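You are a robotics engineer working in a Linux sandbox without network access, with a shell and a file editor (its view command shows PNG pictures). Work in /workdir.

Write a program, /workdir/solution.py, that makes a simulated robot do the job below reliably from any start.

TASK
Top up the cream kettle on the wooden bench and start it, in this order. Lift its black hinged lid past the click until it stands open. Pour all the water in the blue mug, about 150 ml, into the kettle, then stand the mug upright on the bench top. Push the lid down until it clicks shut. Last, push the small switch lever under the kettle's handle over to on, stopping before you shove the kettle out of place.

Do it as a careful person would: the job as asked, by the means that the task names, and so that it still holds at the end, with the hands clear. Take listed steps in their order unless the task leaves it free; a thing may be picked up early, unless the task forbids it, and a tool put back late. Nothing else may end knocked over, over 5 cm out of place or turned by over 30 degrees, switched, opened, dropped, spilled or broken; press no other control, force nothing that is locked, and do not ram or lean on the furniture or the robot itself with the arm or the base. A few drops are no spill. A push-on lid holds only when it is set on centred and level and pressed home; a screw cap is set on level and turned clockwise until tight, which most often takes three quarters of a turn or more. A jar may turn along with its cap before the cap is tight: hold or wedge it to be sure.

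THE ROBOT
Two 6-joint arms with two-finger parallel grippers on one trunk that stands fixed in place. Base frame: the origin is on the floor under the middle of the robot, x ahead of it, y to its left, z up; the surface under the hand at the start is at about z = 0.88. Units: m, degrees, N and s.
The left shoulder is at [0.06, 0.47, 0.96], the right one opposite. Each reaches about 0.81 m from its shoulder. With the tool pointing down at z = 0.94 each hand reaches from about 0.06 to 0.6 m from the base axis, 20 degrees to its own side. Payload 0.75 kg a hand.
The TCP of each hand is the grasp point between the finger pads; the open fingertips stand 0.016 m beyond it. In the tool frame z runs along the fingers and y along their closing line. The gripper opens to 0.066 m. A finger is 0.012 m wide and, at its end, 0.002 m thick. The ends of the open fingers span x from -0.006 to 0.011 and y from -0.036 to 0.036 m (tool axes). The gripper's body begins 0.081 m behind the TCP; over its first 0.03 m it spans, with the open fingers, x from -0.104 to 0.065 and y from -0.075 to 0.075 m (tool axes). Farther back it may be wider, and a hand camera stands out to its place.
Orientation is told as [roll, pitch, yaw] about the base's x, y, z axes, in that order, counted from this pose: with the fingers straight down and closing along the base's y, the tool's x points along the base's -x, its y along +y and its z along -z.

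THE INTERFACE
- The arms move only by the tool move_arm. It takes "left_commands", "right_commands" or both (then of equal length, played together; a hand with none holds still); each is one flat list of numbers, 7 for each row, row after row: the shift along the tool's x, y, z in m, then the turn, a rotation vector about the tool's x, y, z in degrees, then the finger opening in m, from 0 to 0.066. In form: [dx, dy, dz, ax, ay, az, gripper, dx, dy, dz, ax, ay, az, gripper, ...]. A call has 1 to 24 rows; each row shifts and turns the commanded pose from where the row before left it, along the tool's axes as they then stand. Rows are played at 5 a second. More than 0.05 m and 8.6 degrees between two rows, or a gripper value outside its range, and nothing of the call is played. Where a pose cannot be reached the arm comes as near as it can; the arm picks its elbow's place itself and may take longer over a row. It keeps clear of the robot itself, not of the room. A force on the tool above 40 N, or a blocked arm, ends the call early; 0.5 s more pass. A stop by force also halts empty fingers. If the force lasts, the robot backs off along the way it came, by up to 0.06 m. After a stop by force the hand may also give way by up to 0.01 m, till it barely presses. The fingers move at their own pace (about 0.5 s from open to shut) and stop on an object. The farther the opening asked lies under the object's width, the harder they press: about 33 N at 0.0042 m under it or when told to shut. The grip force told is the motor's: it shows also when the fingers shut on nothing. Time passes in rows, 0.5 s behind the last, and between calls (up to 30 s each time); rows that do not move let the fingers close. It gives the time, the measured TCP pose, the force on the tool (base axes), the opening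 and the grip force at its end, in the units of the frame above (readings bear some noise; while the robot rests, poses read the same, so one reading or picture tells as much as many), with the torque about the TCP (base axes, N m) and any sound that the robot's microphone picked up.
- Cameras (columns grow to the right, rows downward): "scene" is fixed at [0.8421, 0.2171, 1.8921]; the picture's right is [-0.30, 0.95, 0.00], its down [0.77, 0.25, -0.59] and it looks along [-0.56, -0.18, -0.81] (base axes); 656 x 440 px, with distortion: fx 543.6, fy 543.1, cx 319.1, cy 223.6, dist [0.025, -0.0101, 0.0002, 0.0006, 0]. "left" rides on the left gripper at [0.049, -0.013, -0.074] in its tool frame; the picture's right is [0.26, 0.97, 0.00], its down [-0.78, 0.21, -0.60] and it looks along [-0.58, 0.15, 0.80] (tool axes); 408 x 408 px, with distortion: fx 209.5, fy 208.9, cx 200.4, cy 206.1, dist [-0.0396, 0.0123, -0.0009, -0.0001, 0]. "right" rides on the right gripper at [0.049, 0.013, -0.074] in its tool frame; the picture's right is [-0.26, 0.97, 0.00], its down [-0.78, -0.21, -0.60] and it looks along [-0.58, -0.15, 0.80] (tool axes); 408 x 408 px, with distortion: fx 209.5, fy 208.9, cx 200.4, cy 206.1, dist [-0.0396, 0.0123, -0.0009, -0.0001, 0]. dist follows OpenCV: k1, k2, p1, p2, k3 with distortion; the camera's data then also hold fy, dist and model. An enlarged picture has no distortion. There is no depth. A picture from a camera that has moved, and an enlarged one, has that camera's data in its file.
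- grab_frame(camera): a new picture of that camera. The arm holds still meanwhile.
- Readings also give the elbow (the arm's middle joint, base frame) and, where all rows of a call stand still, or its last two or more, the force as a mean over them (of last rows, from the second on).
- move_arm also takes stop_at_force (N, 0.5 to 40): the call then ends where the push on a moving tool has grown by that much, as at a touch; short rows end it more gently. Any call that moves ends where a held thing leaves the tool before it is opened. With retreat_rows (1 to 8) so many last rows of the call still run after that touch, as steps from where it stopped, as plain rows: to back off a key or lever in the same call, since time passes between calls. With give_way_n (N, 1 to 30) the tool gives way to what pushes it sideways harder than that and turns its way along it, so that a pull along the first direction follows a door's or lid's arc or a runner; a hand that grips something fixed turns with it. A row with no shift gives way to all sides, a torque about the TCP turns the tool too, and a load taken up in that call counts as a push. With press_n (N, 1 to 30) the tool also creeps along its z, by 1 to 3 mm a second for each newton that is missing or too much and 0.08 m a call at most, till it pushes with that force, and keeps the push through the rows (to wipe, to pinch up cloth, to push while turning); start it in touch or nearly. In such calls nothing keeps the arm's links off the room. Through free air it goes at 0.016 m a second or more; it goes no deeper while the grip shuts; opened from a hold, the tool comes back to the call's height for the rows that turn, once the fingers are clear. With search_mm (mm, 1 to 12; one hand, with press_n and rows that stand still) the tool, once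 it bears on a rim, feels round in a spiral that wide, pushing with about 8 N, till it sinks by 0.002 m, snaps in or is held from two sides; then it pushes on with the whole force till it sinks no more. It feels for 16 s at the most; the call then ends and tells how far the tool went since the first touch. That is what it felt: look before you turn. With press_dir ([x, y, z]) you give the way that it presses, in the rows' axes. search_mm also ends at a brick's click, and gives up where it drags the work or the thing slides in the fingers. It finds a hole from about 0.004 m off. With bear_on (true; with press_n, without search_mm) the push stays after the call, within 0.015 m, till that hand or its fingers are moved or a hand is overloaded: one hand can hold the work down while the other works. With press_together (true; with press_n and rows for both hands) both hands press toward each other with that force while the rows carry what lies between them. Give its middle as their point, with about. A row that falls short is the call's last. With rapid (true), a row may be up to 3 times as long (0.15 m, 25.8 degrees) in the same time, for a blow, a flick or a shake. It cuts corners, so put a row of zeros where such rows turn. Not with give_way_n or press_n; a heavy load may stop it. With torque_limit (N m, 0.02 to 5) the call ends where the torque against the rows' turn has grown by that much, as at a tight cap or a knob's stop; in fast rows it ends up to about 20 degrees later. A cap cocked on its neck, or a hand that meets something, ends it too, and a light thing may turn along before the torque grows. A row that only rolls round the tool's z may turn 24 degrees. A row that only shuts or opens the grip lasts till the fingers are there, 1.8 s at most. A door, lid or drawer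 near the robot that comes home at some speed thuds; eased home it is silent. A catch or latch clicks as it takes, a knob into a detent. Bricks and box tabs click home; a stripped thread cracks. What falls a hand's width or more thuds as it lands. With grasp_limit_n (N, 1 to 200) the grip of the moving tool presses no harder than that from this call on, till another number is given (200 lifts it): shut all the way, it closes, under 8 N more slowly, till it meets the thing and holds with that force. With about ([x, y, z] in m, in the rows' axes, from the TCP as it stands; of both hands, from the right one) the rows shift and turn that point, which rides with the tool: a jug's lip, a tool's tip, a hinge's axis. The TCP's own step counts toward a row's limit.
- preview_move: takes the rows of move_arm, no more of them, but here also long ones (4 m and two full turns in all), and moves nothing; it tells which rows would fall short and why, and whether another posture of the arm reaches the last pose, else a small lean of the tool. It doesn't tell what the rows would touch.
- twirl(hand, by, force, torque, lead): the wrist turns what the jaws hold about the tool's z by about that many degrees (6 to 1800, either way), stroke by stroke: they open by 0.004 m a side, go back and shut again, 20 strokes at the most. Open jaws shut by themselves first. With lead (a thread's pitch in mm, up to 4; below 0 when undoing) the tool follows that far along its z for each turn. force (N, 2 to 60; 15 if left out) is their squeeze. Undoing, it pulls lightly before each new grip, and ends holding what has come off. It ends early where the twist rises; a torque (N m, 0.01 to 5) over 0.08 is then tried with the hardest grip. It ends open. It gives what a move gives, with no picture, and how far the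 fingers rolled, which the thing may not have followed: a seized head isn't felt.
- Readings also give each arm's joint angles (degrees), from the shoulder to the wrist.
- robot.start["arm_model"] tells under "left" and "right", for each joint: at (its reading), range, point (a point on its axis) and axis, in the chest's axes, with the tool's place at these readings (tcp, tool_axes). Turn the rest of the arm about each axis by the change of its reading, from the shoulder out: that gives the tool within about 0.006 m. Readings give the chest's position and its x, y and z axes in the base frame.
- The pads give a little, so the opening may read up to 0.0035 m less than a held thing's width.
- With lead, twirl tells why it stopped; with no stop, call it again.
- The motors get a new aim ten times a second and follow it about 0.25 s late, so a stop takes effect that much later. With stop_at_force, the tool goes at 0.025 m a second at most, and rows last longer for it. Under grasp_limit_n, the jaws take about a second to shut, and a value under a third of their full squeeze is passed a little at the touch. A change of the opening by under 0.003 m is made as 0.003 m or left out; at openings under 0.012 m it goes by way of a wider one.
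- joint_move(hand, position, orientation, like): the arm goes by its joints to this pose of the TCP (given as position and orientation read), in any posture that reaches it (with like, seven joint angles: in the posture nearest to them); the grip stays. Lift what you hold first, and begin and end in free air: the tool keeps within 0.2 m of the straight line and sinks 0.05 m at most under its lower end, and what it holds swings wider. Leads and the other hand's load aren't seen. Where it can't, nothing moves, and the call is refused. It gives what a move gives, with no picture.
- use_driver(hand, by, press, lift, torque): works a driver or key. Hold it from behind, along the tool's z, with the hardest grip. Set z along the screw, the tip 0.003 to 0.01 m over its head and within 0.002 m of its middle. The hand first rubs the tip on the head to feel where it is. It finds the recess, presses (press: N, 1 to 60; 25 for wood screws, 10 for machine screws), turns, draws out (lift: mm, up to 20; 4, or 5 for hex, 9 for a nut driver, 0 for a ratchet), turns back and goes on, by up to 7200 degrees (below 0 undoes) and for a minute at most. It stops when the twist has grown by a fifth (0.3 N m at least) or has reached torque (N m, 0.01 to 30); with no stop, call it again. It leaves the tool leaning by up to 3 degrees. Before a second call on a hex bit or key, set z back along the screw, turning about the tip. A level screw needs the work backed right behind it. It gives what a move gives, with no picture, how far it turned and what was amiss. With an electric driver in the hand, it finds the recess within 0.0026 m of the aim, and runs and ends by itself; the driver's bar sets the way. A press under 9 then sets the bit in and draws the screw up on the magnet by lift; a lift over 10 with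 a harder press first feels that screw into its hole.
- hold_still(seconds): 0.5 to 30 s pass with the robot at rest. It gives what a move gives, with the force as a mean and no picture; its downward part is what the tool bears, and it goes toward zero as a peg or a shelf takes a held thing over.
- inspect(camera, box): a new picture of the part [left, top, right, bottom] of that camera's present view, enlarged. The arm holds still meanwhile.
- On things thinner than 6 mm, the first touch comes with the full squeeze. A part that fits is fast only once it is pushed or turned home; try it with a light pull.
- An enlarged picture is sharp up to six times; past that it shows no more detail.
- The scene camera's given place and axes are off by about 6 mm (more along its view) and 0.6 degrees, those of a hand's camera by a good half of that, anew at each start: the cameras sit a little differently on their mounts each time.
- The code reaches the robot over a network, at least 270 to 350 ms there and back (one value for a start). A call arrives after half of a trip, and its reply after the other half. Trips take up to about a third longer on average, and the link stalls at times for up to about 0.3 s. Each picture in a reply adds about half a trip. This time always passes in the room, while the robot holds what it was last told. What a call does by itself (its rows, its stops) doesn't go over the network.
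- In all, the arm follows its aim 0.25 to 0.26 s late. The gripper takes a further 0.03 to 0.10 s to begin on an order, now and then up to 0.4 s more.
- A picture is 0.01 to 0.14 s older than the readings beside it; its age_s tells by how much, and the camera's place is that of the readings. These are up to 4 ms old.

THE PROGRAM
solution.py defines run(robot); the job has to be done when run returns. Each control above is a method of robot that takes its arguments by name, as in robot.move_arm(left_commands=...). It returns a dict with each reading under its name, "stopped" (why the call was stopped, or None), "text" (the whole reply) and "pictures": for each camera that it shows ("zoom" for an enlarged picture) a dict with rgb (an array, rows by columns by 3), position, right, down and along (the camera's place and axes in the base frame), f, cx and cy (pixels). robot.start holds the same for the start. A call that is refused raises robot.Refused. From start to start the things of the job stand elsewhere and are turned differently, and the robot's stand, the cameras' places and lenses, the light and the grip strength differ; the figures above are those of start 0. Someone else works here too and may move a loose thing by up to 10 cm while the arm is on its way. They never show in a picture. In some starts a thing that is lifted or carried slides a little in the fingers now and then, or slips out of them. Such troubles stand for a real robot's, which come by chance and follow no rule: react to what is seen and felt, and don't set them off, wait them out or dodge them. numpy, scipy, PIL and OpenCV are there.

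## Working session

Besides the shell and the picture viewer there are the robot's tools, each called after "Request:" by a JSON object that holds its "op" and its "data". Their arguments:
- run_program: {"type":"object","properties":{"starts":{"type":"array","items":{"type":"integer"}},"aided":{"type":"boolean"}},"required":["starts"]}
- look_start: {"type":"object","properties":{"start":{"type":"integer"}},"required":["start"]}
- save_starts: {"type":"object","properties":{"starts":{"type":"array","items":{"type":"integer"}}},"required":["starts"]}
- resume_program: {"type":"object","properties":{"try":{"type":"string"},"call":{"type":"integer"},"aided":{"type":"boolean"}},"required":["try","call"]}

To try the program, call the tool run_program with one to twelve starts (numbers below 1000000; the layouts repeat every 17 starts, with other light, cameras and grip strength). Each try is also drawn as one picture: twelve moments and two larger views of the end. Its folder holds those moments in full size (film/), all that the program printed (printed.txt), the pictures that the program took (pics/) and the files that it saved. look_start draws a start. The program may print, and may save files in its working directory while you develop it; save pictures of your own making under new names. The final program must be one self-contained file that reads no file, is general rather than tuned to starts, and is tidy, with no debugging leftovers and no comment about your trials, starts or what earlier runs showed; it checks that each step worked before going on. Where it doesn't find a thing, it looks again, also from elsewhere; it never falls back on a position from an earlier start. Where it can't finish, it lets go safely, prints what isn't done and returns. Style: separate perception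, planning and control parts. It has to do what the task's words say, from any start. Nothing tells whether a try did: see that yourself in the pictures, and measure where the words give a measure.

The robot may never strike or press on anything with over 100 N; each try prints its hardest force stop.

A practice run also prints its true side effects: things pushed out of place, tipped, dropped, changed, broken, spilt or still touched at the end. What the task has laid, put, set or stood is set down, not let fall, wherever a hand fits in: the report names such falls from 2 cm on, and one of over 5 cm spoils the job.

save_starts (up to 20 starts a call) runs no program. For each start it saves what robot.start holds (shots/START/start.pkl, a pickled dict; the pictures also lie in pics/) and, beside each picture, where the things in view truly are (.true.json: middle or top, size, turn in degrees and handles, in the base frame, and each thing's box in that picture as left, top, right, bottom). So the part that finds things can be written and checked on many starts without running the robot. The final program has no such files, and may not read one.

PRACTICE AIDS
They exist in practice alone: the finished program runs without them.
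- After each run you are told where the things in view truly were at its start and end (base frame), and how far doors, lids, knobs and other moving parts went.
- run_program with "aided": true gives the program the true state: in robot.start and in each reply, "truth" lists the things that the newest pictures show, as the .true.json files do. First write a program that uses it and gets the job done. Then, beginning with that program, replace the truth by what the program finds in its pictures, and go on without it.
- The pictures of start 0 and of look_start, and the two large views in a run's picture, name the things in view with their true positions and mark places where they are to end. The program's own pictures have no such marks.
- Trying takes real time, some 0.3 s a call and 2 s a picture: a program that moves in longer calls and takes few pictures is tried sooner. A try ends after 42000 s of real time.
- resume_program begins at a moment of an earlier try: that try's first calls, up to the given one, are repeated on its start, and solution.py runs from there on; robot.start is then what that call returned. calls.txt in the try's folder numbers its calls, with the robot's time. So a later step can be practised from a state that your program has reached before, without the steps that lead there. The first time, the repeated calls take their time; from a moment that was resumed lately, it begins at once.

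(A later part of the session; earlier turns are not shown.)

Request:
{"op": "run_program", "data": {"starts": [1020,1021,1022,1023,1024,1025,1026,1027,1028], "aided": false}}

```text
start 1020: the program ran to its end; ended at 190 s after 108 calls; force stops 0; side effects: none; picture: runs/040_start1020/film.png
truly, at the start (base frame, m): kettle lid middle [0.449, -0.105, 1.095], turned to -0.0 degrees (shut 0.0, open 82.0); mug middle [0.369, -0.327, 0.927], turned -95.0 degrees; kettle middle [0.45, -0.077, 0.994], turned 90.0 degrees; merchandise bench top [0.615, -0.4, 0.88], turned -90.0 degrees; kettle switch middle [0.547, -0.053, 0.918], turned to -0.0 degrees (shut 0.0, open 14.0); heat press heat knob middle [0.4, 0.427, 0.932], turned to 0.0 degrees (shut 0.0, open 270.0); heat press power switch middle [0.406, 0.377, 0.934], turned to -12.0 degrees (shut -12.0, open 12.0); badge press ram middle [0.565, -0.35, 1.027], slid to -0.0 (shut 0.0, open 0.078); heat press lid middle [0.579, 0.65, 1.217], turned to 55.0 degrees (shut -1.0, open 55.0); badge press lever middle [0.621, -0.35, 1.255], turned to -0.0 degrees (shut 0.0, open 60.0); badge blank middle [0.35, -0.688, 0.882], turned -90.0 degrees; badge blank middle [0.44, -0.688, 0.882], turned -90.0 degrees; badge blank middle [0.53, -0.688, 0.882], turned -90.0 degrees
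truly, at the end (base frame, m): kettle lid middle [0.446, -0.109, 1.095], turned to -0.0 degrees (shut 0.0, open 82.0); mug middle [0.368, -0.327, 0.927], turned -93.0 degrees; kettle middle [0.443, -0.081, 0.994], turned 97.0 degrees; merchandise bench top [0.615, -0.4, 0.88], turned -90.0 degrees; kettle switch middle [0.535, -0.046, 0.909], turned to 14.0 degrees (shut 0.0, open 14.0); badge press ram middle [0.565, -0.35, 1.027], slid to -0.0 (shut 0.0, open 0.078); badge press lever middle [0.621, -0.35, 1.255], turned to -0.0 degrees (shut 0.0, open 60.0); kettle base middle [0.45, -0.115, 0.891], turned 91.0 degrees
truly, parts that move: kettle lid turns from 0 (shut) to 82 (open) degrees: -0 at the start, -0 to 82 on the way, -0 at the end; kettle switch turns from 0 (shut) to 14 (open) degrees: -0 at the start, -0 to 14 on the way, 14 at the end; heat press heat knob turns from 0 (shut) to 270 (open) degrees: 0 at the start, 0 to 0 on the way, 0 at the end; heat press power switch turns from -12 (shut) to 12 (open) degrees: -12 at the start, -12 to -12 on the way, -12 at the end; badge press ram slides from 0 (shut) to 78 (open) mm: -0 at the start, -0 to -0 on the way, -0 at the end; heat press lid turns from -1 (shut) to 55 (open) degrees: 55 at the start, 55 to 55 on the way, 55 at the end; badge press lever turns from 0 (shut) to 60 (open) degrees: -0 at the start, -0 to -0 on the way, -0 at the end
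Done.

start 1021: the program ran to its end; ended at 200 s after 113 calls; force stops 0; side effects: none; picture: runs/040_start1021/film.png
truly, at the start (base frame, m): kettle lid middle [0.399, -0.095, 1.095], turned to -0.0 degrees (shut 0.0, open 82.0); mug middle [0.366, -0.346, 0.927], turned -22.0 degrees; kettle middle [0.4, -0.067, 0.994], turned 90.0 degrees; merchandise bench top [0.565, -0.4, 0.88], turned -90.0 degrees; kettle switch middle [0.497, -0.043, 0.918], turned to -0.0 degrees (shut 0.0, open 14.0); heat press heat knob middle [0.35, 0.427, 0.932], turned to 0.0 degrees (shut 0.0, open 270.0); heat press power switch middle [0.356, 0.377, 0.934], turned to -12.0 degrees (shut -12.0, open 12.0); badge press ram middle [0.515, -0.35, 1.027], slid to -0.0 (shut 0.0, open 0.078); heat press lid middle [0.529, 0.65, 1.217], turned to 55.0 degrees (shut -1.0, open 55.0); badge press lever middle [0.571, -0.35, 1.255], turned to -0.0 degrees (shut 0.0, open 60.0); badge blank middle [0.3, -0.678, 0.882], turned -90.0 degrees; badge blank middle [0.39, -0.678, 0.882], turned -90.0 degrees; badge blank middle [0.48, -0.678, 0.882], turned -90.0 degrees
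truly, at the end (base frame, m): kettle lid middle [0.397, -0.095, 1.095], turned to -0.0 degrees (shut 0.0, open 82.0); mug middle [0.364, -0.346, 0.927], turned -23.0 degrees; kettle middle [0.399, -0.067, 0.994], turned 87.0 degrees; merchandise bench top [0.565, -0.4, 0.88], turned -90.0 degrees; kettle switch middle [0.496, -0.049, 0.909], turned to 14.0 degrees (shut 0.0, open 14.0); badge press ram middle [0.515, -0.35, 1.027], slid to -0.0 (shut 0.0, open 0.078); badge press lever middle [0.571, -0.35, 1.255], turned to -0.0 degrees (shut 0.0, open 60.0); kettle base middle [0.4, -0.098, 0.891], turned 90.0 degrees
truly, parts that move: kettle lid turns from 0 (shut) to 82 (open) degrees: -0 at the start, -0 to 82 on the way, -0 at the end; kettle switch turns from 0 (shut) to 14 (open) degrees: -0 at the start, -0 to 14 on the way, 14 at the end; heat press heat knob turns from 0 (shut) to 270 (open) degrees: 0 at the start, 0 to 0 on the way, 0 at the end; heat press power switch turns from -12 (shut) to 12 (open) degrees: -12 at the start, -12 to -12 on the way, -12 at the end; badge press ram slides from 0 (shut) to 78 (open) mm: -0 at the start, -0 to -0 on the way, -0 at the end; heat press lid turns from -1 (shut) to 55 (open) degrees: 55 at the start, 55 to 55 on the way, 55 at the end; badge press lever turns from 0 (shut) to 60 (open) degrees: -0 at the start, -0 to -0 on the way, -0 at the end
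Done.

start 1022: the program ran to its end; ended at 207 s after 111 calls; force stops 0; side effects: none; picture: runs/040_start1022/film.png
truly, at the start (base frame, m): kettle lid middle [0.449, -0.046, 1.095], turned to -0.0 degrees (shut 0.0, open 82.0); mug middle [0.468, -0.273, 0.927], turned -104.0 degrees; kettle middle [0.45, -0.018, 0.994], turned 90.0 degrees; merchandise bench top [0.615, -0.45, 0.88], turned -90.0 degrees; kettle switch middle [0.547, 0.006, 0.918], turned to -0.0 degrees (shut 0.0, open 14.0); heat press heat knob middle [0.4, 0.377, 0.932], turned to 0.0 degrees (shut 0.0, open 270.0); heat press power switch middle [0.406, 0.327, 0.934], turned to -12.0 degrees (shut -12.0, open 12.0); badge press ram middle [0.565, -0.4, 1.027], slid to -0.0 (shut 0.0, open 0.078); heat press lid middle [0.579, 0.6, 1.217], turned to 55.0 degrees (shut -1.0, open 55.0); badge blank middle [0.35, -0.629, 0.882], turned -90.0 degrees; badge press lever middle [0.621, -0.4, 1.255], turned to -0.0 degrees (shut 0.0, open 60.0); badge blank middle [0.44, -0.629, 0.882], turned -90.0 degrees; badge blank middle [0.53, -0.629, 0.882], turned -90.0 degrees
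truly, at the end (base frame, m): kettle lid middle [0.445, -0.047, 1.095], turned to -0.0 degrees (shut 0.0, open 82.0); mug middle [0.467, -0.271, 0.927], turned -102.0 degrees; kettle middle [0.447, -0.019, 0.994], turned 86.0 degrees; merchandise bench top [0.615, -0.45, 0.88], turned -90.0 degrees; kettle switch middle [0.544, -0.003, 0.909], turned to 14.0 degrees (shut 0.0, open 14.0); heat press power switch middle [0.406, 0.327, 0.934], turned to -12.0 degrees (shut -12.0, open 12.0); kettle base middle [0.45, -0.049, 0.891], turned 90.0 degrees; heat press heat knob middle [0.4, 0.377, 0.932], turned to 0.0 degrees (shut 0.0, open 270.0); badge press ram middle [0.565, -0.4, 1.027], slid to -0.0 (shut 0.0, open 0.078); badge press lever middle [0.621, -0.4, 1.255], turned to -0.0 degrees (shut 0.0, open 60.0)
truly, parts that move: kettle lid turns from 0 (shut) to 82 (open) degrees: -0 at the start, -0 to 82 on the way, -0 at the end; kettle switch turns from 0 (shut) to 14 (open) degrees: -0 at the start, -0 to 14 on the way, 14 at the end; heat press heat knob turns from 0 (shut) to 270 (open) degrees: 0 at the start, 0 to 0 on the way, 0 at the end; heat press power switch turns from -12 (shut) to 12 (open) degrees: -12 at the start, -12 to -12 on the way, -12 at the end; badge press ram slides from 0 (shut) to 78 (open) mm: -0 at the start, -0 to -0 on the way, -0 at the end; heat press lid turns from -1 (shut) to 55 (open) degrees: 55 at the start, 55 to 55 on the way, 55 at the end; badge press lever turns from 0 (shut) to 60 (open) degrees: -0 at the start, -0 to -0 on the way, -0 at the end
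Done.

start 1023: the program ran to its end; ended at 203 s after 112 calls; force stops 0; side effects: none; picture: runs/040_start1023/film.png
truly, at the start (base frame, m): kettle lid middle [0.449, -0.056, 1.095], turned to -0.0 degrees (shut 0.0, open 82.0); mug middle [0.298, -0.232, 0.927], turned -158.0 degrees; kettle middle [0.45, -0.028, 0.994], turned 90.0 degrees; merchandise bench top [0.615, -0.4, 0.88], turned -90.0 degrees; kettle switch middle [0.547, -0.004, 0.918], turned to -0.0 degrees (shut 0.0, open 14.0); heat press heat knob middle [0.4, 0.427, 0.932], turned to 0.0 degrees (shut 0.0, open 270.0); badge press ram middle [0.565, -0.35, 1.027], slid to -0.0 (shut 0.0, open 0.078); badge blank middle [0.35, -0.639, 0.882], turned -90.0 degrees; heat press lid middle [0.579, 0.65, 1.217], turned to 55.0 degrees (shut -1.0, open 55.0); badge blank middle [0.44, -0.639, 0.882], turned -90.0 degrees; badge press lever middle [0.621, -0.35, 1.255], turned to -0.0 degrees (shut 0.0, open 60.0); badge blank middle [0.53, -0.639, 0.882], turned -90.0 degrees
truly, at the end (base frame, m): kettle lid middle [0.445, -0.053, 1.095], turned to -0.0 degrees (shut 0.0, open 82.0); mug middle [0.296, -0.233, 0.927], turned -160.0 degrees; kettle middle [0.447, -0.025, 0.994], turned 86.0 degrees; merchandise bench top [0.615, -0.4, 0.88], turned -90.0 degrees; kettle switch middle [0.545, -0.009, 0.909], turned to 14.0 degrees (shut 0.0, open 14.0); badge press ram middle [0.565, -0.35, 1.027], slid to -0.0 (shut 0.0, open 0.078); kettle base middle [0.449, -0.059, 0.891], turned 90.0 degrees; badge press lever middle [0.621, -0.35, 1.255], turned to -0.0 degrees (shut 0.0, open 60.0)
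truly, parts that move: kettle lid turns from 0 (shut) to 82 (open) degrees: -0 at the start, -0 to 82 on the way, -0 at the end; kettle switch turns from 0 (shut) to 14 (open) degrees: -0 at the start, -0 to 14 on the way, 14 at the end; heat press heat knob turns from 0 (shut) to 270 (open) degrees: 0 at the start, 0 to 0 on the way, 0 at the end; badge press ram slides from 0 (shut) to 78 (open) mm: -0 at the start, -0 to -0 on the way, -0 at the end; heat press lid turns from -1 (shut) to 55 (open) degrees: 55 at the start, 55 to 55 on the way, 55 at the end; badge press lever turns from 0 (shut) to 60 (open) degrees: -0 at the start, -0 to -0 on the way, -0 at the end; heat press power switch turns from -12 (shut) to 12 (open) degrees: -12 at the start, -12 to -12 on the way, -12 at the end
Done.

start 1024: the program ran to its end; ended at 209 s after 116 calls; force stops 0; side effects: none; picture: runs/040_start1024/film.png
truly, at the start (base frame, m): kettle lid middle [0.449, -0.073, 1.095], turned to -0.0 degrees (shut 0.0, open 82.0); mug middle [0.383, -0.299, 0.927], turned 86.0 degrees; kettle middle [0.45, -0.045, 0.994], turned 90.0 degrees; merchandise bench top [0.615, -0.35, 0.88], turned -90.0 degrees; kettle switch middle [0.547, -0.021, 0.918], turned to -0.0 degrees (shut 0.0, open 14.0); heat press heat knob middle [0.4, 0.477, 0.932], turned to 0.0 degrees (shut 0.0, open 270.0); heat press power switch middle [0.406, 0.427, 0.934], turned to -12.0 degrees (shut -12.0, open 12.0); badge blank middle [0.35, -0.656, 0.882], turned -90.0 degrees; badge press ram middle [0.565, -0.3, 1.027], slid to -0.0 (shut 0.0, open 0.078); badge blank middle [0.44, -0.656, 0.882], turned -90.0 degrees; heat press lid middle [0.579, 0.7, 1.217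], turned to 55.0 degrees (shut -1.0, open 55.0); badge press lever middle [0.621, -0.3, 1.255], turned to -0.0 degrees (shut 0.0, open 60.0); badge blank middle [0.53, -0.656, 0.882], turned -90.0 degrees
truly, at the end (base frame, m): kettle lid middle [0.446, -0.072, 1.095], turned to -0.0 degrees (shut 0.0, open 82.0); mug middle [0.382, -0.303, 0.927], turned 84.0 degrees; kettle middle [0.449, -0.044, 0.994], turned 85.0 degrees; merchandise bench top [0.615, -0.35, 0.88], turned -90.0 degrees; kettle switch middle [0.546, -0.029, 0.909], turned to 14.0 degrees (shut 0.0, open 14.0); badge press ram middle [0.565, -0.3, 1.027], slid to -0.0 (shut 0.0, open 0.078); badge press lever middle [0.621, -0.3, 1.255], turned to -0.0 degrees (shut 0.0, open 60.0); kettle base middle [0.45, -0.076, 0.891], turned 90.0 degrees; heat press power switch middle [0.406, 0.427, 0.934], turned to -12.0 degrees (shut -12.0, open 12.0)
truly, parts that move: kettle lid turns from 0 (shut) to 82 (open) degrees: -0 at the start, -0 to 82 on the way, -0 at the end; kettle switch turns from 0 (shut) to 14 (open) degrees: -0 at the start, -0 to 14 on the way, 14 at the end; heat press heat knob turns from 0 (shut) to 270 (open) degrees: 0 at the start, 0 to 0 on the way, 0 at the end; heat press power switch turns from -12 (shut) to 12 (open) degrees: -12 at the start, -12 to -12 on the way, -12 at the end; badge press ram slides from 0 (shut) to 78 (open) mm: -0 at the start, -0 to -0 on the way, -0 at the end; heat press lid turns from -1 (shut) to 55 (open) degrees: 55 at the start, 55 to 55 on the way, 55 at the end; badge press lever turns from 0 (shut) to 60 (open) degrees: -0 at the start, -0 to -0 on the way, -0 at the end
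Done.

start 1025: the program ran to its end; ended at 191 s after 108 calls; force stops 0; side effects: none; picture: runs/040_start1025/film.png
truly, at the start (base frame, m): kettle lid middle [0.399, -0.095, 1.095], turned to -0.0 degrees (shut 0.0, open 82.0); mug middle [0.463, -0.272, 0.927], turned 11.0 degrees; kettle middle [0.4, -0.067, 0.994], turned 90.0 degrees; merchandise bench top [0.565, -0.5, 0.88], turned -90.0 degrees; kettle switch middle [0.497, -0.043, 0.918], turned to -0.0 degrees (shut 0.0, open 14.0); heat press lid middle [0.529, 0.55, 1.217], turned to 55.0 degrees (shut -1.0, open 55.0); badge press ram middle [0.515, -0.45, 1.027], slid to -0.0 (shut 0.0, open 0.078); heat press heat knob middle [0.35, 0.327, 0.932], turned to 0.0 degrees (shut 0.0, open 270.0); badge press lever middle [0.571, -0.45, 1.255], turned to -0.0 degrees (shut 0.0, open 60.0); heat press power switch middle [0.356, 0.277, 0.934], turned to -12.0 degrees (shut -12.0, open 12.0); badge blank middle [0.3, -0.678, 0.882], turned -90.0 degrees; badge blank middle [0.39, -0.678, 0.882], turned -90.0 degrees; badge blank middle [0.48, -0.678, 0.882], turned -90.0 degrees
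truly, at the end (base frame, m): kettle lid middle [0.399, -0.095, 1.095], turned to -0.0 degrees (shut 0.0, open 82.0); mug middle [0.462, -0.275, 0.927], turned 5.0 degrees; kettle middle [0.4, -0.067, 0.994], turned 88.0 degrees; merchandise bench top [0.565, -0.5, 0.88], turned -90.0 degrees; kettle switch middle [0.497, -0.046, 0.909], turned to 14.0 degrees (shut 0.0, open 14.0); heat press power switch middle [0.356, 0.277, 0.934], turned to -12.0 degrees (shut -12.0, open 12.0); heat press heat knob middle [0.35, 0.327, 0.932], turned to 0.0 degrees (shut 0.0, open 270.0); kettle base middle [0.4, -0.098, 0.891], turned 90.0 degrees; badge press ram middle [0.515, -0.45, 1.027], slid to -0.0 (shut 0.0, open 0.078); badge press lever middle [0.571, -0.45, 1.255], turned to -0.0 degrees (shut 0.0, open 60.0)
truly, parts that move: kettle lid turns from 0 (shut) to 82 (open) degrees: -0 at the start, -0 to 82 on the way, -0 at the end; kettle switch turns from 0 (shut) to 14 (open) degrees: -0 at the start, -0 to 14 on the way, 14 at the end; heat press lid turns from -1 (shut) to 55 (open) degrees: 55 at the start, 55 to 55 on the way, 55 at the end; badge press ram slides from 0 (shut) to 78 (open) mm: -0 at the start, -0 to -0 on the way, -0 at the end; heat press heat knob turns from 0 (shut) to 270 (open) degrees: 0 at the start, 0 to 0 on the way, 0 at the end; badge press lever turns from 0 (shut) to 60 (open) degrees: -0 at the start, -0 to -0 on the way, -0 at the end; heat press power switch turns from -12 (shut) to 12 (open) degrees: -12 at the start, -12 to -12 on the way, -12 at the end
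Done.

start 1026: the program ran to its end; ended at 190 s after 110 calls; force stops 0; side effects: none; picture: runs/040_start1026/film.png
truly, at the start (base frame, m): kettle lid middle [0.399, -0.079, 1.095], turned to -0.0 degrees (shut 0.0, open 82.0); mug middle [0.438, -0.25, 0.927], turned -15.0 degrees; kettle middle [0.4, -0.051, 0.994], turned 90.0 degrees; merchandise bench top [0.565, -0.45, 0.88], turned -90.0 degrees; kettle switch middle [0.497, -0.027, 0.918], turned to -0.0 degrees (shut 0.0, open 14.0); heat press heat knob middle [0.35, 0.377, 0.932], turned to 0.0 degrees (shut 0.0, open 270.0); badge press ram middle [0.515, -0.4, 1.027], slid to -0.0 (shut 0.0, open 0.078); heat press lid middle [0.529, 0.6, 1.217], turned to 55.0 degrees (shut -1.0, open 55.0); heat press power switch middle [0.356, 0.327, 0.934], turned to -12.0 degrees (shut -12.0, open 12.0); badge press lever middle [0.571, -0.4, 1.255], turned to -0.0 degrees (shut 0.0, open 60.0); badge blank middle [0.3, -0.662, 0.882], turned -90.0 degrees; badge blank middle [0.39, -0.662, 0.882], turned -90.0 degrees; badge blank middle [0.48, -0.662, 0.882], turned -90.0 degrees
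truly, at the end (base frame, m): kettle lid middle [0.399, -0.079, 1.095], turned to -0.0 degrees (shut 0.0, open 82.0); mug middle [0.436, -0.248, 0.927], turned -15.0 degrees; kettle middle [0.4, -0.051, 0.994], turned 88.0 degrees; merchandise bench top [0.565, -0.45, 0.88], turned -90.0 degrees; kettle switch middle [0.496, -0.032, 0.909], turned to 14.0 degrees (shut 0.0, open 14.0); kettle base middle [0.4, -0.082, 0.891], turned 90.0 degrees; badge press ram middle [0.515, -0.4, 1.027], slid to -0.0 (shut 0.0, open 0.078); badge press lever middle [0.571, -0.4, 1.255], turned to -0.0 degrees (shut 0.0, open 60.0)
truly, parts that move: kettle lid turns from 0 (shut) to 82 (open) degrees: -0 at the start, -0 to 82 on the way, -0 at the end; kettle switch turns from 0 (shut) to 14 (open) degrees: -0 at the start, -0 to 14 on the way, 14 at the end; heat press heat knob turns from 0 (shut) to 270 (open) degrees: 0 at the start, 0 to 0 on the way, 0 at the end; badge press ram slides from 0 (shut) to 78 (open) mm: -0 at the start, -0 to -0 on the way, -0 at the end; heat press lid turns from -1 (shut) to 55 (open) degrees: 55 at the start, 55 to 55 on the way, 55 at the end; heat press power switch turns from -12 (shut) to 12 (open) degrees: -12 at the start, -12 to -12 on the way, -12 at the end; badge press lever turns from 0 (shut) to 60 (open) degrees: -0 at the start, -0 to -0 on the way, -0 at the end
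Done.

start 1027: the program ran to its end; ended at 205 s after 112 calls; force stops 0; side effects: none; picture: runs/040_start1027/film.png
truly, at the start (base frame, m): kettle lid middle [0.449, -0.071, 1.095], turned to -0.0 degrees (shut 0.0, open 82.0); mug middle [0.329, -0.343, 0.927], turned 73.0 degrees; kettle middle [0.45, -0.043, 0.994], turned 90.0 degrees; kettle switch middle [0.547, -0.019, 0.918], turned to -0.0 degrees (shut 0.0, open 14.0); heat press heat knob middle [0.4, 0.477, 0.932], turned to 0.0 degrees (shut 0.0, open 270.0); heat press power switch middle [0.406, 0.427, 0.934], turned to -12.0 degrees (shut -12.0, open 12.0); badge blank middle [0.35, -0.654, 0.882], turned -90.0 degrees; badge press ram middle [0.565, -0.3, 1.027], slid to -0.0 (shut 0.0, open 0.078); badge blank middle [0.44, -0.654, 0.882], turned -90.0 degrees; heat press lid middle [0.579, 0.7, 1.217], turned to 55.0 degrees (shut -1.0, open 55.0); badge press lever middle [0.621, -0.3, 1.255], turned to -0.0 degrees (shut 0.0, open 60.0); badge blank middle [0.53, -0.654, 0.882], turned -90.0 degrees
truly, at the end (base frame, m): kettle lid middle [0.446, -0.071, 1.095], turned to -0.0 degrees (shut 0.0, open 82.0); mug middle [0.332, -0.345, 0.927], turned 62.0 degrees; kettle middle [0.448, -0.043, 0.994], turned 87.0 degrees; merchandise bench top [0.615, -0.35, 0.88], turned -90.0 degrees; kettle switch middle [0.545, -0.026, 0.909], turned to 14.0 degrees (shut 0.0, open 14.0); badge press ram middle [0.565, -0.3, 1.027], slid to -0.0 (shut 0.0, open 0.078); badge press lever middle [0.621, -0.3, 1.255], turned to -0.0 degrees (shut 0.0, open 60.0); kettle base middle [0.45, -0.074, 0.891], turned 90.0 degrees
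truly, parts that move: kettle lid turns from 0 (shut) to 82 (open) degrees: -0 at the start, -0 to 82 on the way, -0 at the end; kettle switch turns from 0 (shut) to 14 (open) degrees: -0 at the start, -0 to 14 on the way, 14 at the end; heat press heat knob turns from 0 (shut) to 270 (open) degrees: 0 at the start, 0 to 0 on the way, 0 at the end; heat press power switch turns from -12 (shut) to 12 (open) degrees: -12 at the start, -12 to -12 on the way, -12 at the end; badge press ram slides from 0 (shut) to 78 (open) mm: -0 at the start, -0 to -0 on the way, -0 at the end; heat press lid turns from -1 (shut) to 55 (open) degrees: 55 at the start, 55 to 55 on the way, 55 at the end; badge press lever turns from 0 (shut) to 60 (open) degrees: -0 at the start, -0 to -0 on the way, -0 at the end
Done.

start 1028: the program ran to its end; ended at 190 s after 110 calls; force stops 0; side effects: none; picture: runs/040_start1028/film.png
truly, at the start (base frame, m): kettle lid middle [0.391, 0.003, 1.095], turned to -0.0 degrees (shut 0.0, open 82.0); mug middle [0.411, -0.237, 0.927], turned 80.0 degrees; kettle middle [0.392, 0.031, 0.994], turned 90.0 degrees; merchandise bench top [0.615, -0.45, 0.88], turned -90.0 degrees; kettle switch middle [0.489, 0.055, 0.918], turned to -0.0 degrees (shut 0.0, open 14.0); heat press heat knob middle [0.4, 0.377, 0.932], turned to 0.0 degrees (shut 0.0, open 270.0); heat press power switch middle [0.406, 0.327, 0.934], turned to -12.0 degrees (shut -12.0, open 12.0); badge blank middle [0.292, -0.58, 0.882], turned -90.0 degrees; badge press ram middle [0.565, -0.4, 1.027], slid to -0.0 (shut 0.0, open 0.078); badge blank middle [0.382, -0.58, 0.882], turned -90.0 degrees; heat press lid middle [0.579, 0.6, 1.217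], turned to 55.0 degrees (shut -1.0, open 55.0); badge press lever middle [0.621, -0.4, 1.255], turned to -0.0 degrees (shut 0.0, open 60.0); badge blank middle [0.472, -0.58, 0.882], turned -90.0 degrees
truly, at the end (base frame, m): kettle lid middle [0.391, 0.004, 1.095], turned to -0.0 degrees (shut 0.0, open 82.0); mug middle [0.407, -0.241, 0.927], turned 80.0 degrees; kettle middle [0.392, 0.032, 0.994], turned 89.0 degrees; merchandise bench top [0.615, -0.45, 0.88], turned -90.0 degrees; kettle switch middle [0.488, 0.053, 0.909], turned to 14.0 degrees (shut 0.0, open 14.0); kettle base middle [0.392, 0.0, 0.891], turned 90.0 degrees; badge press ram middle [0.565, -0.4, 1.027], slid to -0.0 (shut 0.0, open 0.078)
truly, parts that move: kettle lid turns from 0 (shut) to 82 (open) degrees: -0 at the start, -0 to 81.9 on the way, -0 at the end; kettle switch turns from 0 (shut) to 14 (open) degrees: -0 at the start, -0 to 14 on the way, 14 at the end; heat press heat knob turns from 0 (shut) to 270 (open) degrees: 0 at the start, 0 to 0 on the way, 0 at the end; heat press power switch turns from -12 (shut) to 12 (open) degrees: -12 at the start, -12 to -12 on the way, -12 at the end; badge press ram slides from 0 (shut) to 78 (open) mm: -0 at the start, -0 to -0 on the way, -0 at the end; heat press lid turns from -1 (shut) to 55 (open) degrees: 55 at the start, 55 to 55 on the way, 55 at the end; badge press lever turns from 0 (shut) to 60 (open) degrees: -0 at the start, -0 to -0 on the way, -0 at the end
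Done.
```

View /workdir/runs/040_start1020/film.png

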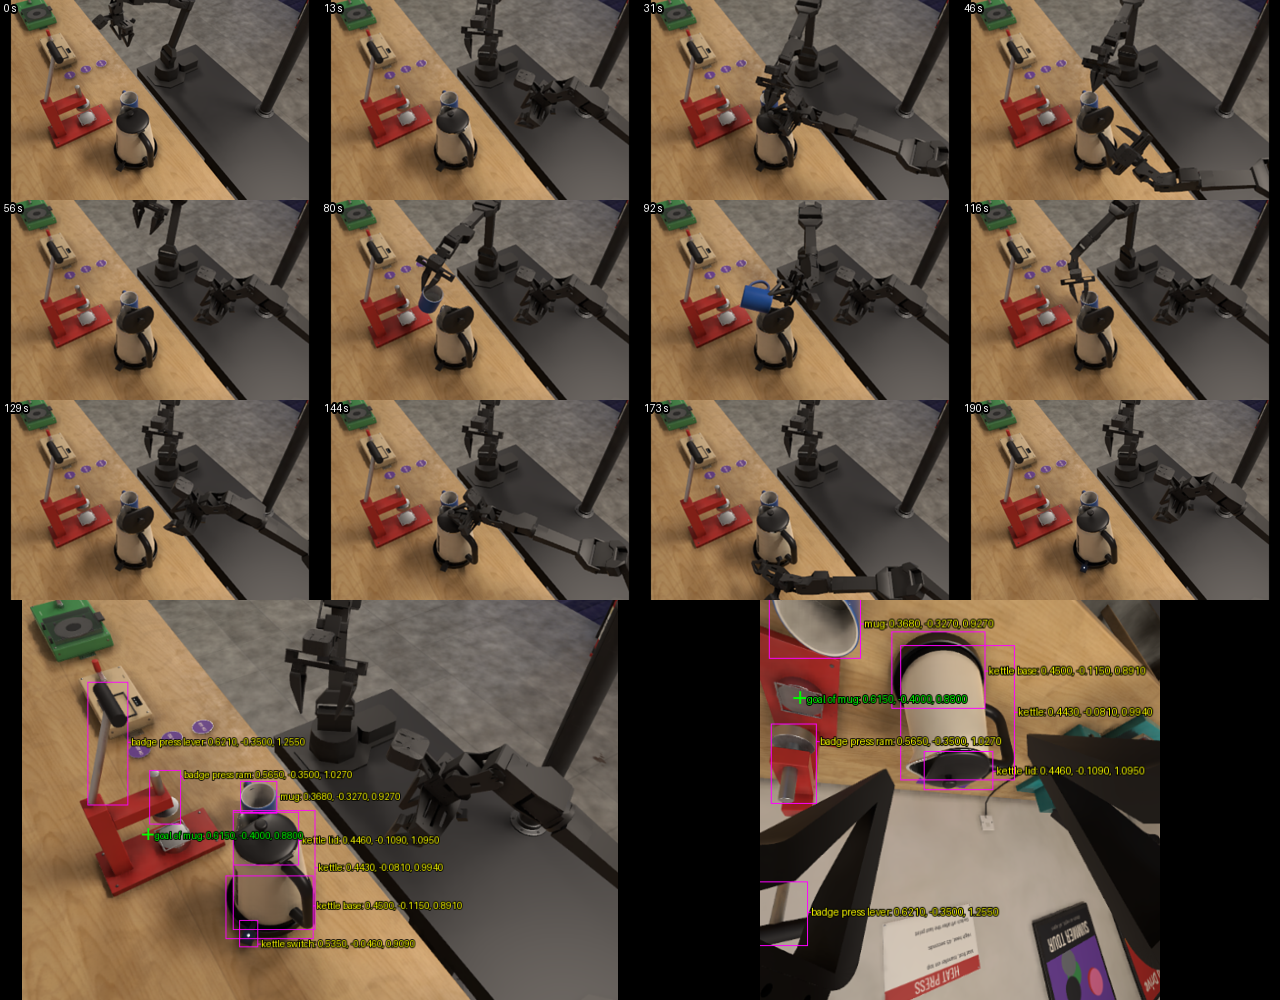

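```bash
cd /workdir; ls runs/040_start1020 runs/040_start1020/pics runs/040_start1020/film; cat runs/040_start1020/calls.txt | tr '\n' ';'; cat dev/mont.py
```

```text
runs/040_start1020:
calls.txt
film
film.png
pics
printed.txt
solution.py

runs/040_start1020/film:
00_0s.png
01_13s.png
02_31s.png
03_46s.png
04_56s.png
05_80s.png
06_92s.png
07_116s.png
08_129s.png
09_144s.png
10_173s.png
11_190s.png

runs/040_start1020/pics:
000_left.json
000_left.png
000_right.json
000_right.png
000_scene.json
000_scene.png
004_left.json
004_left.png
005_right.json
005_right.png
006_left.json
006_left.png
009_right.json
009_right.png
012_right.json
012_right.png
018_left.json
018_left.png
020_left.json
020_left.png
037_left.json
037_left.png
038_right.json
038_right.png
039_left.json
039_left.png
041_right.json
041_right.png
044_right.json
044_right.png
047_right.json
047_right.png
054_right.json
054_right.png
055_left.json
055_left.png
059_left.json
059_left.png
060_right.json
060_right.png
063_right.json
063_right.png
068_right.json
068_right.png
073_right.json
073_right.png
076_right.json
076_right.png
084_right.json
084_right.png
088_left.json
088_left.png
089_right.json
089_right.png
090_left.json
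090_left.png
093_left.json
093_left.png
096_left.json
096_left.png
112_left.json
112_left.png
113_right.json
113_right.png
114_left.json
114_left.png
117_left.json
117_left.png
119_left.json
119_left.png
121_left.json
121_left.png
129_left.json
129_left.png
1 6.7 s move_arm;2 9.8 s move_arm;3 10.1 s grab_frame;4 11.5 s grab_frame;5 12.7 s grab_frame;6 15.3 s move_arm;7 15.6 s grab_frame;8 18.4 s move_arm;9 18.7 s grab_frame;10 20.3 s move_arm;11 21.7 s move_arm;12 22.7 s move_arm;13 25.0 s move_arm;14 25.3 s grab_frame;15 27.8 s move_arm;16 28.1 s grab_frame;17 29.6 s move_arm;18 31.1 s move_arm;19 32.3 s move_arm;20 33.3 s move_arm;21 34.3 s move_arm;22 38.4 s move_arm;23 39.4 s move_arm;24 40.8 s move_arm;25 42.6 s move_arm;26 45.7 s move_arm;27 48.5 s move_arm;28 50.8 s move_arm;29 51.2 s grab_frame;30 52.7 s grab_frame;31 53.3 s grab_frame;32 55.7 s move_arm;33 56.1 s grab_frame;34 59.4 s move_arm;35 59.8 s grab_frame;36 66.6 s move_arm;37 66.9 s grab_frame;38 68.4 s move_arm;39 69.4 s move_arm;40 70.8 s move_arm;41 72.3 s move_arm;42 74.5 s move_arm;43 74.8 s grab_frame;44 75.8 s grab_frame;45 80.0 s move_arm;46 81.1 s move_arm;47 81.4 s grab_frame;48 82.1 s grab_frame;49 86.3 s move_arm;50 86.6 s grab_frame;51 88.0 s move_arm;52 91.8 s move_arm;53 95.7 s hold_still;54 96.0 s grab_frame;55 102.0 s move_arm;56 103.0 s move_arm;57 104.2 s move_arm;58 104.5 s grab_frame;59 108.7 s move_arm;60 109.0 s grab_frame;61 111.0 s move_arm;62 113.2 s move_arm;63 114.2 s move_arm;64 115.6 s move_arm;65 117.5 s move_arm;66 120.2 s move_arm;67 120.5 s grab_frame;68 122.2 s move_arm;69 124.4 s move_arm;70 124.8 s grab_frame;71 126.3 s grab_frame;72 126.9 s grab_frame;73 128.9 s move_arm;74 129.2 s grab_frame;75 133.0 s move_arm;76 134.0 s move_arm;77 134.3 s grab_frame;78 135.9 s move_arm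;79 137.4 s move_arm;80 141.6 s move_arm;81 142.7 s move_arm;82 143.7 s move_arm;83 144.8 s move_arm;84 145.8 s move_arm;85 146.8 s move_arm;86 148.3 s move_arm;87 150.1 s move_arm;88 153.3 s move_arm;89 154.3 s move_arm;90 154.7 s grab_frame;91 156.2 s grab_frame;92 156.8 s grab_frame;93 163.2 s move_arm;94 163.6 s grab_frame;95 166.5 s move_arm;96 166.8 s grab_frame;97 169.0 s move_arm;98 169.3 s grab_frame;99 171.6 s move_arm;100 173.4 s move_arm;101 174.5 s move_arm;102 175.5 s move_arm;103 176.5 s move_arm;104 179.2 s move_arm;105 179.5 s grab_frame;106 184.3 s move_arm;107 188.9 s move_arm;108 190.0 s move_arm;import sys,pickle,cv2,numpy as np
def montage(ims,out,cols=4,size=408,gamma=0.75,labels=None):
    T=[]
    for i,im in enumerate(ims):
        s=size/max(im.shape[:2]); im=cv2.resize(im,None,fx=s,fy=s,interpolation=cv2.INTER_AREA if s<1 else cv2.INTER_CUBIC)
        im=(255*(im/255.)**gamma).astype(np.uint8)
        im=np.ascontiguousarray(np.pad(im,((0,size-im.shape[0]),(0,size-im.shape[1]),(0,0))))
        if labels: cv2.putText(im,str(labels[i]),(5,16),0,0.5,(255,255,0),1)
        T.append(im)
    while len(T)%cols: T.append(np.zeros_like(T[0]))
    cv2.imwrite(out,np.vstack([np.hstack(T[i:i+cols]) for i in range(0,len(T),cols)])[:,:,::-1])
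if __name__=='__main__':
    L=pickle.load(open(sys.argv[1]+'/log.pkl','rb'))
    idx=eval(sys.argv[2]) if len(sys.argv)>2 else range(len(L))
    montage([L[i].get('drawn',L[i]['pic']['rgb']) for i in idx],'/workdir/tmp/a.png',cols=int(sys.argv[3]) if len(sys.argv)>3 else 4,size=int(sys.argv[4]) if len(sys.argv)>4 else 408,labels=[f"{i} {L[i]['tag']}" for i in idx])
```

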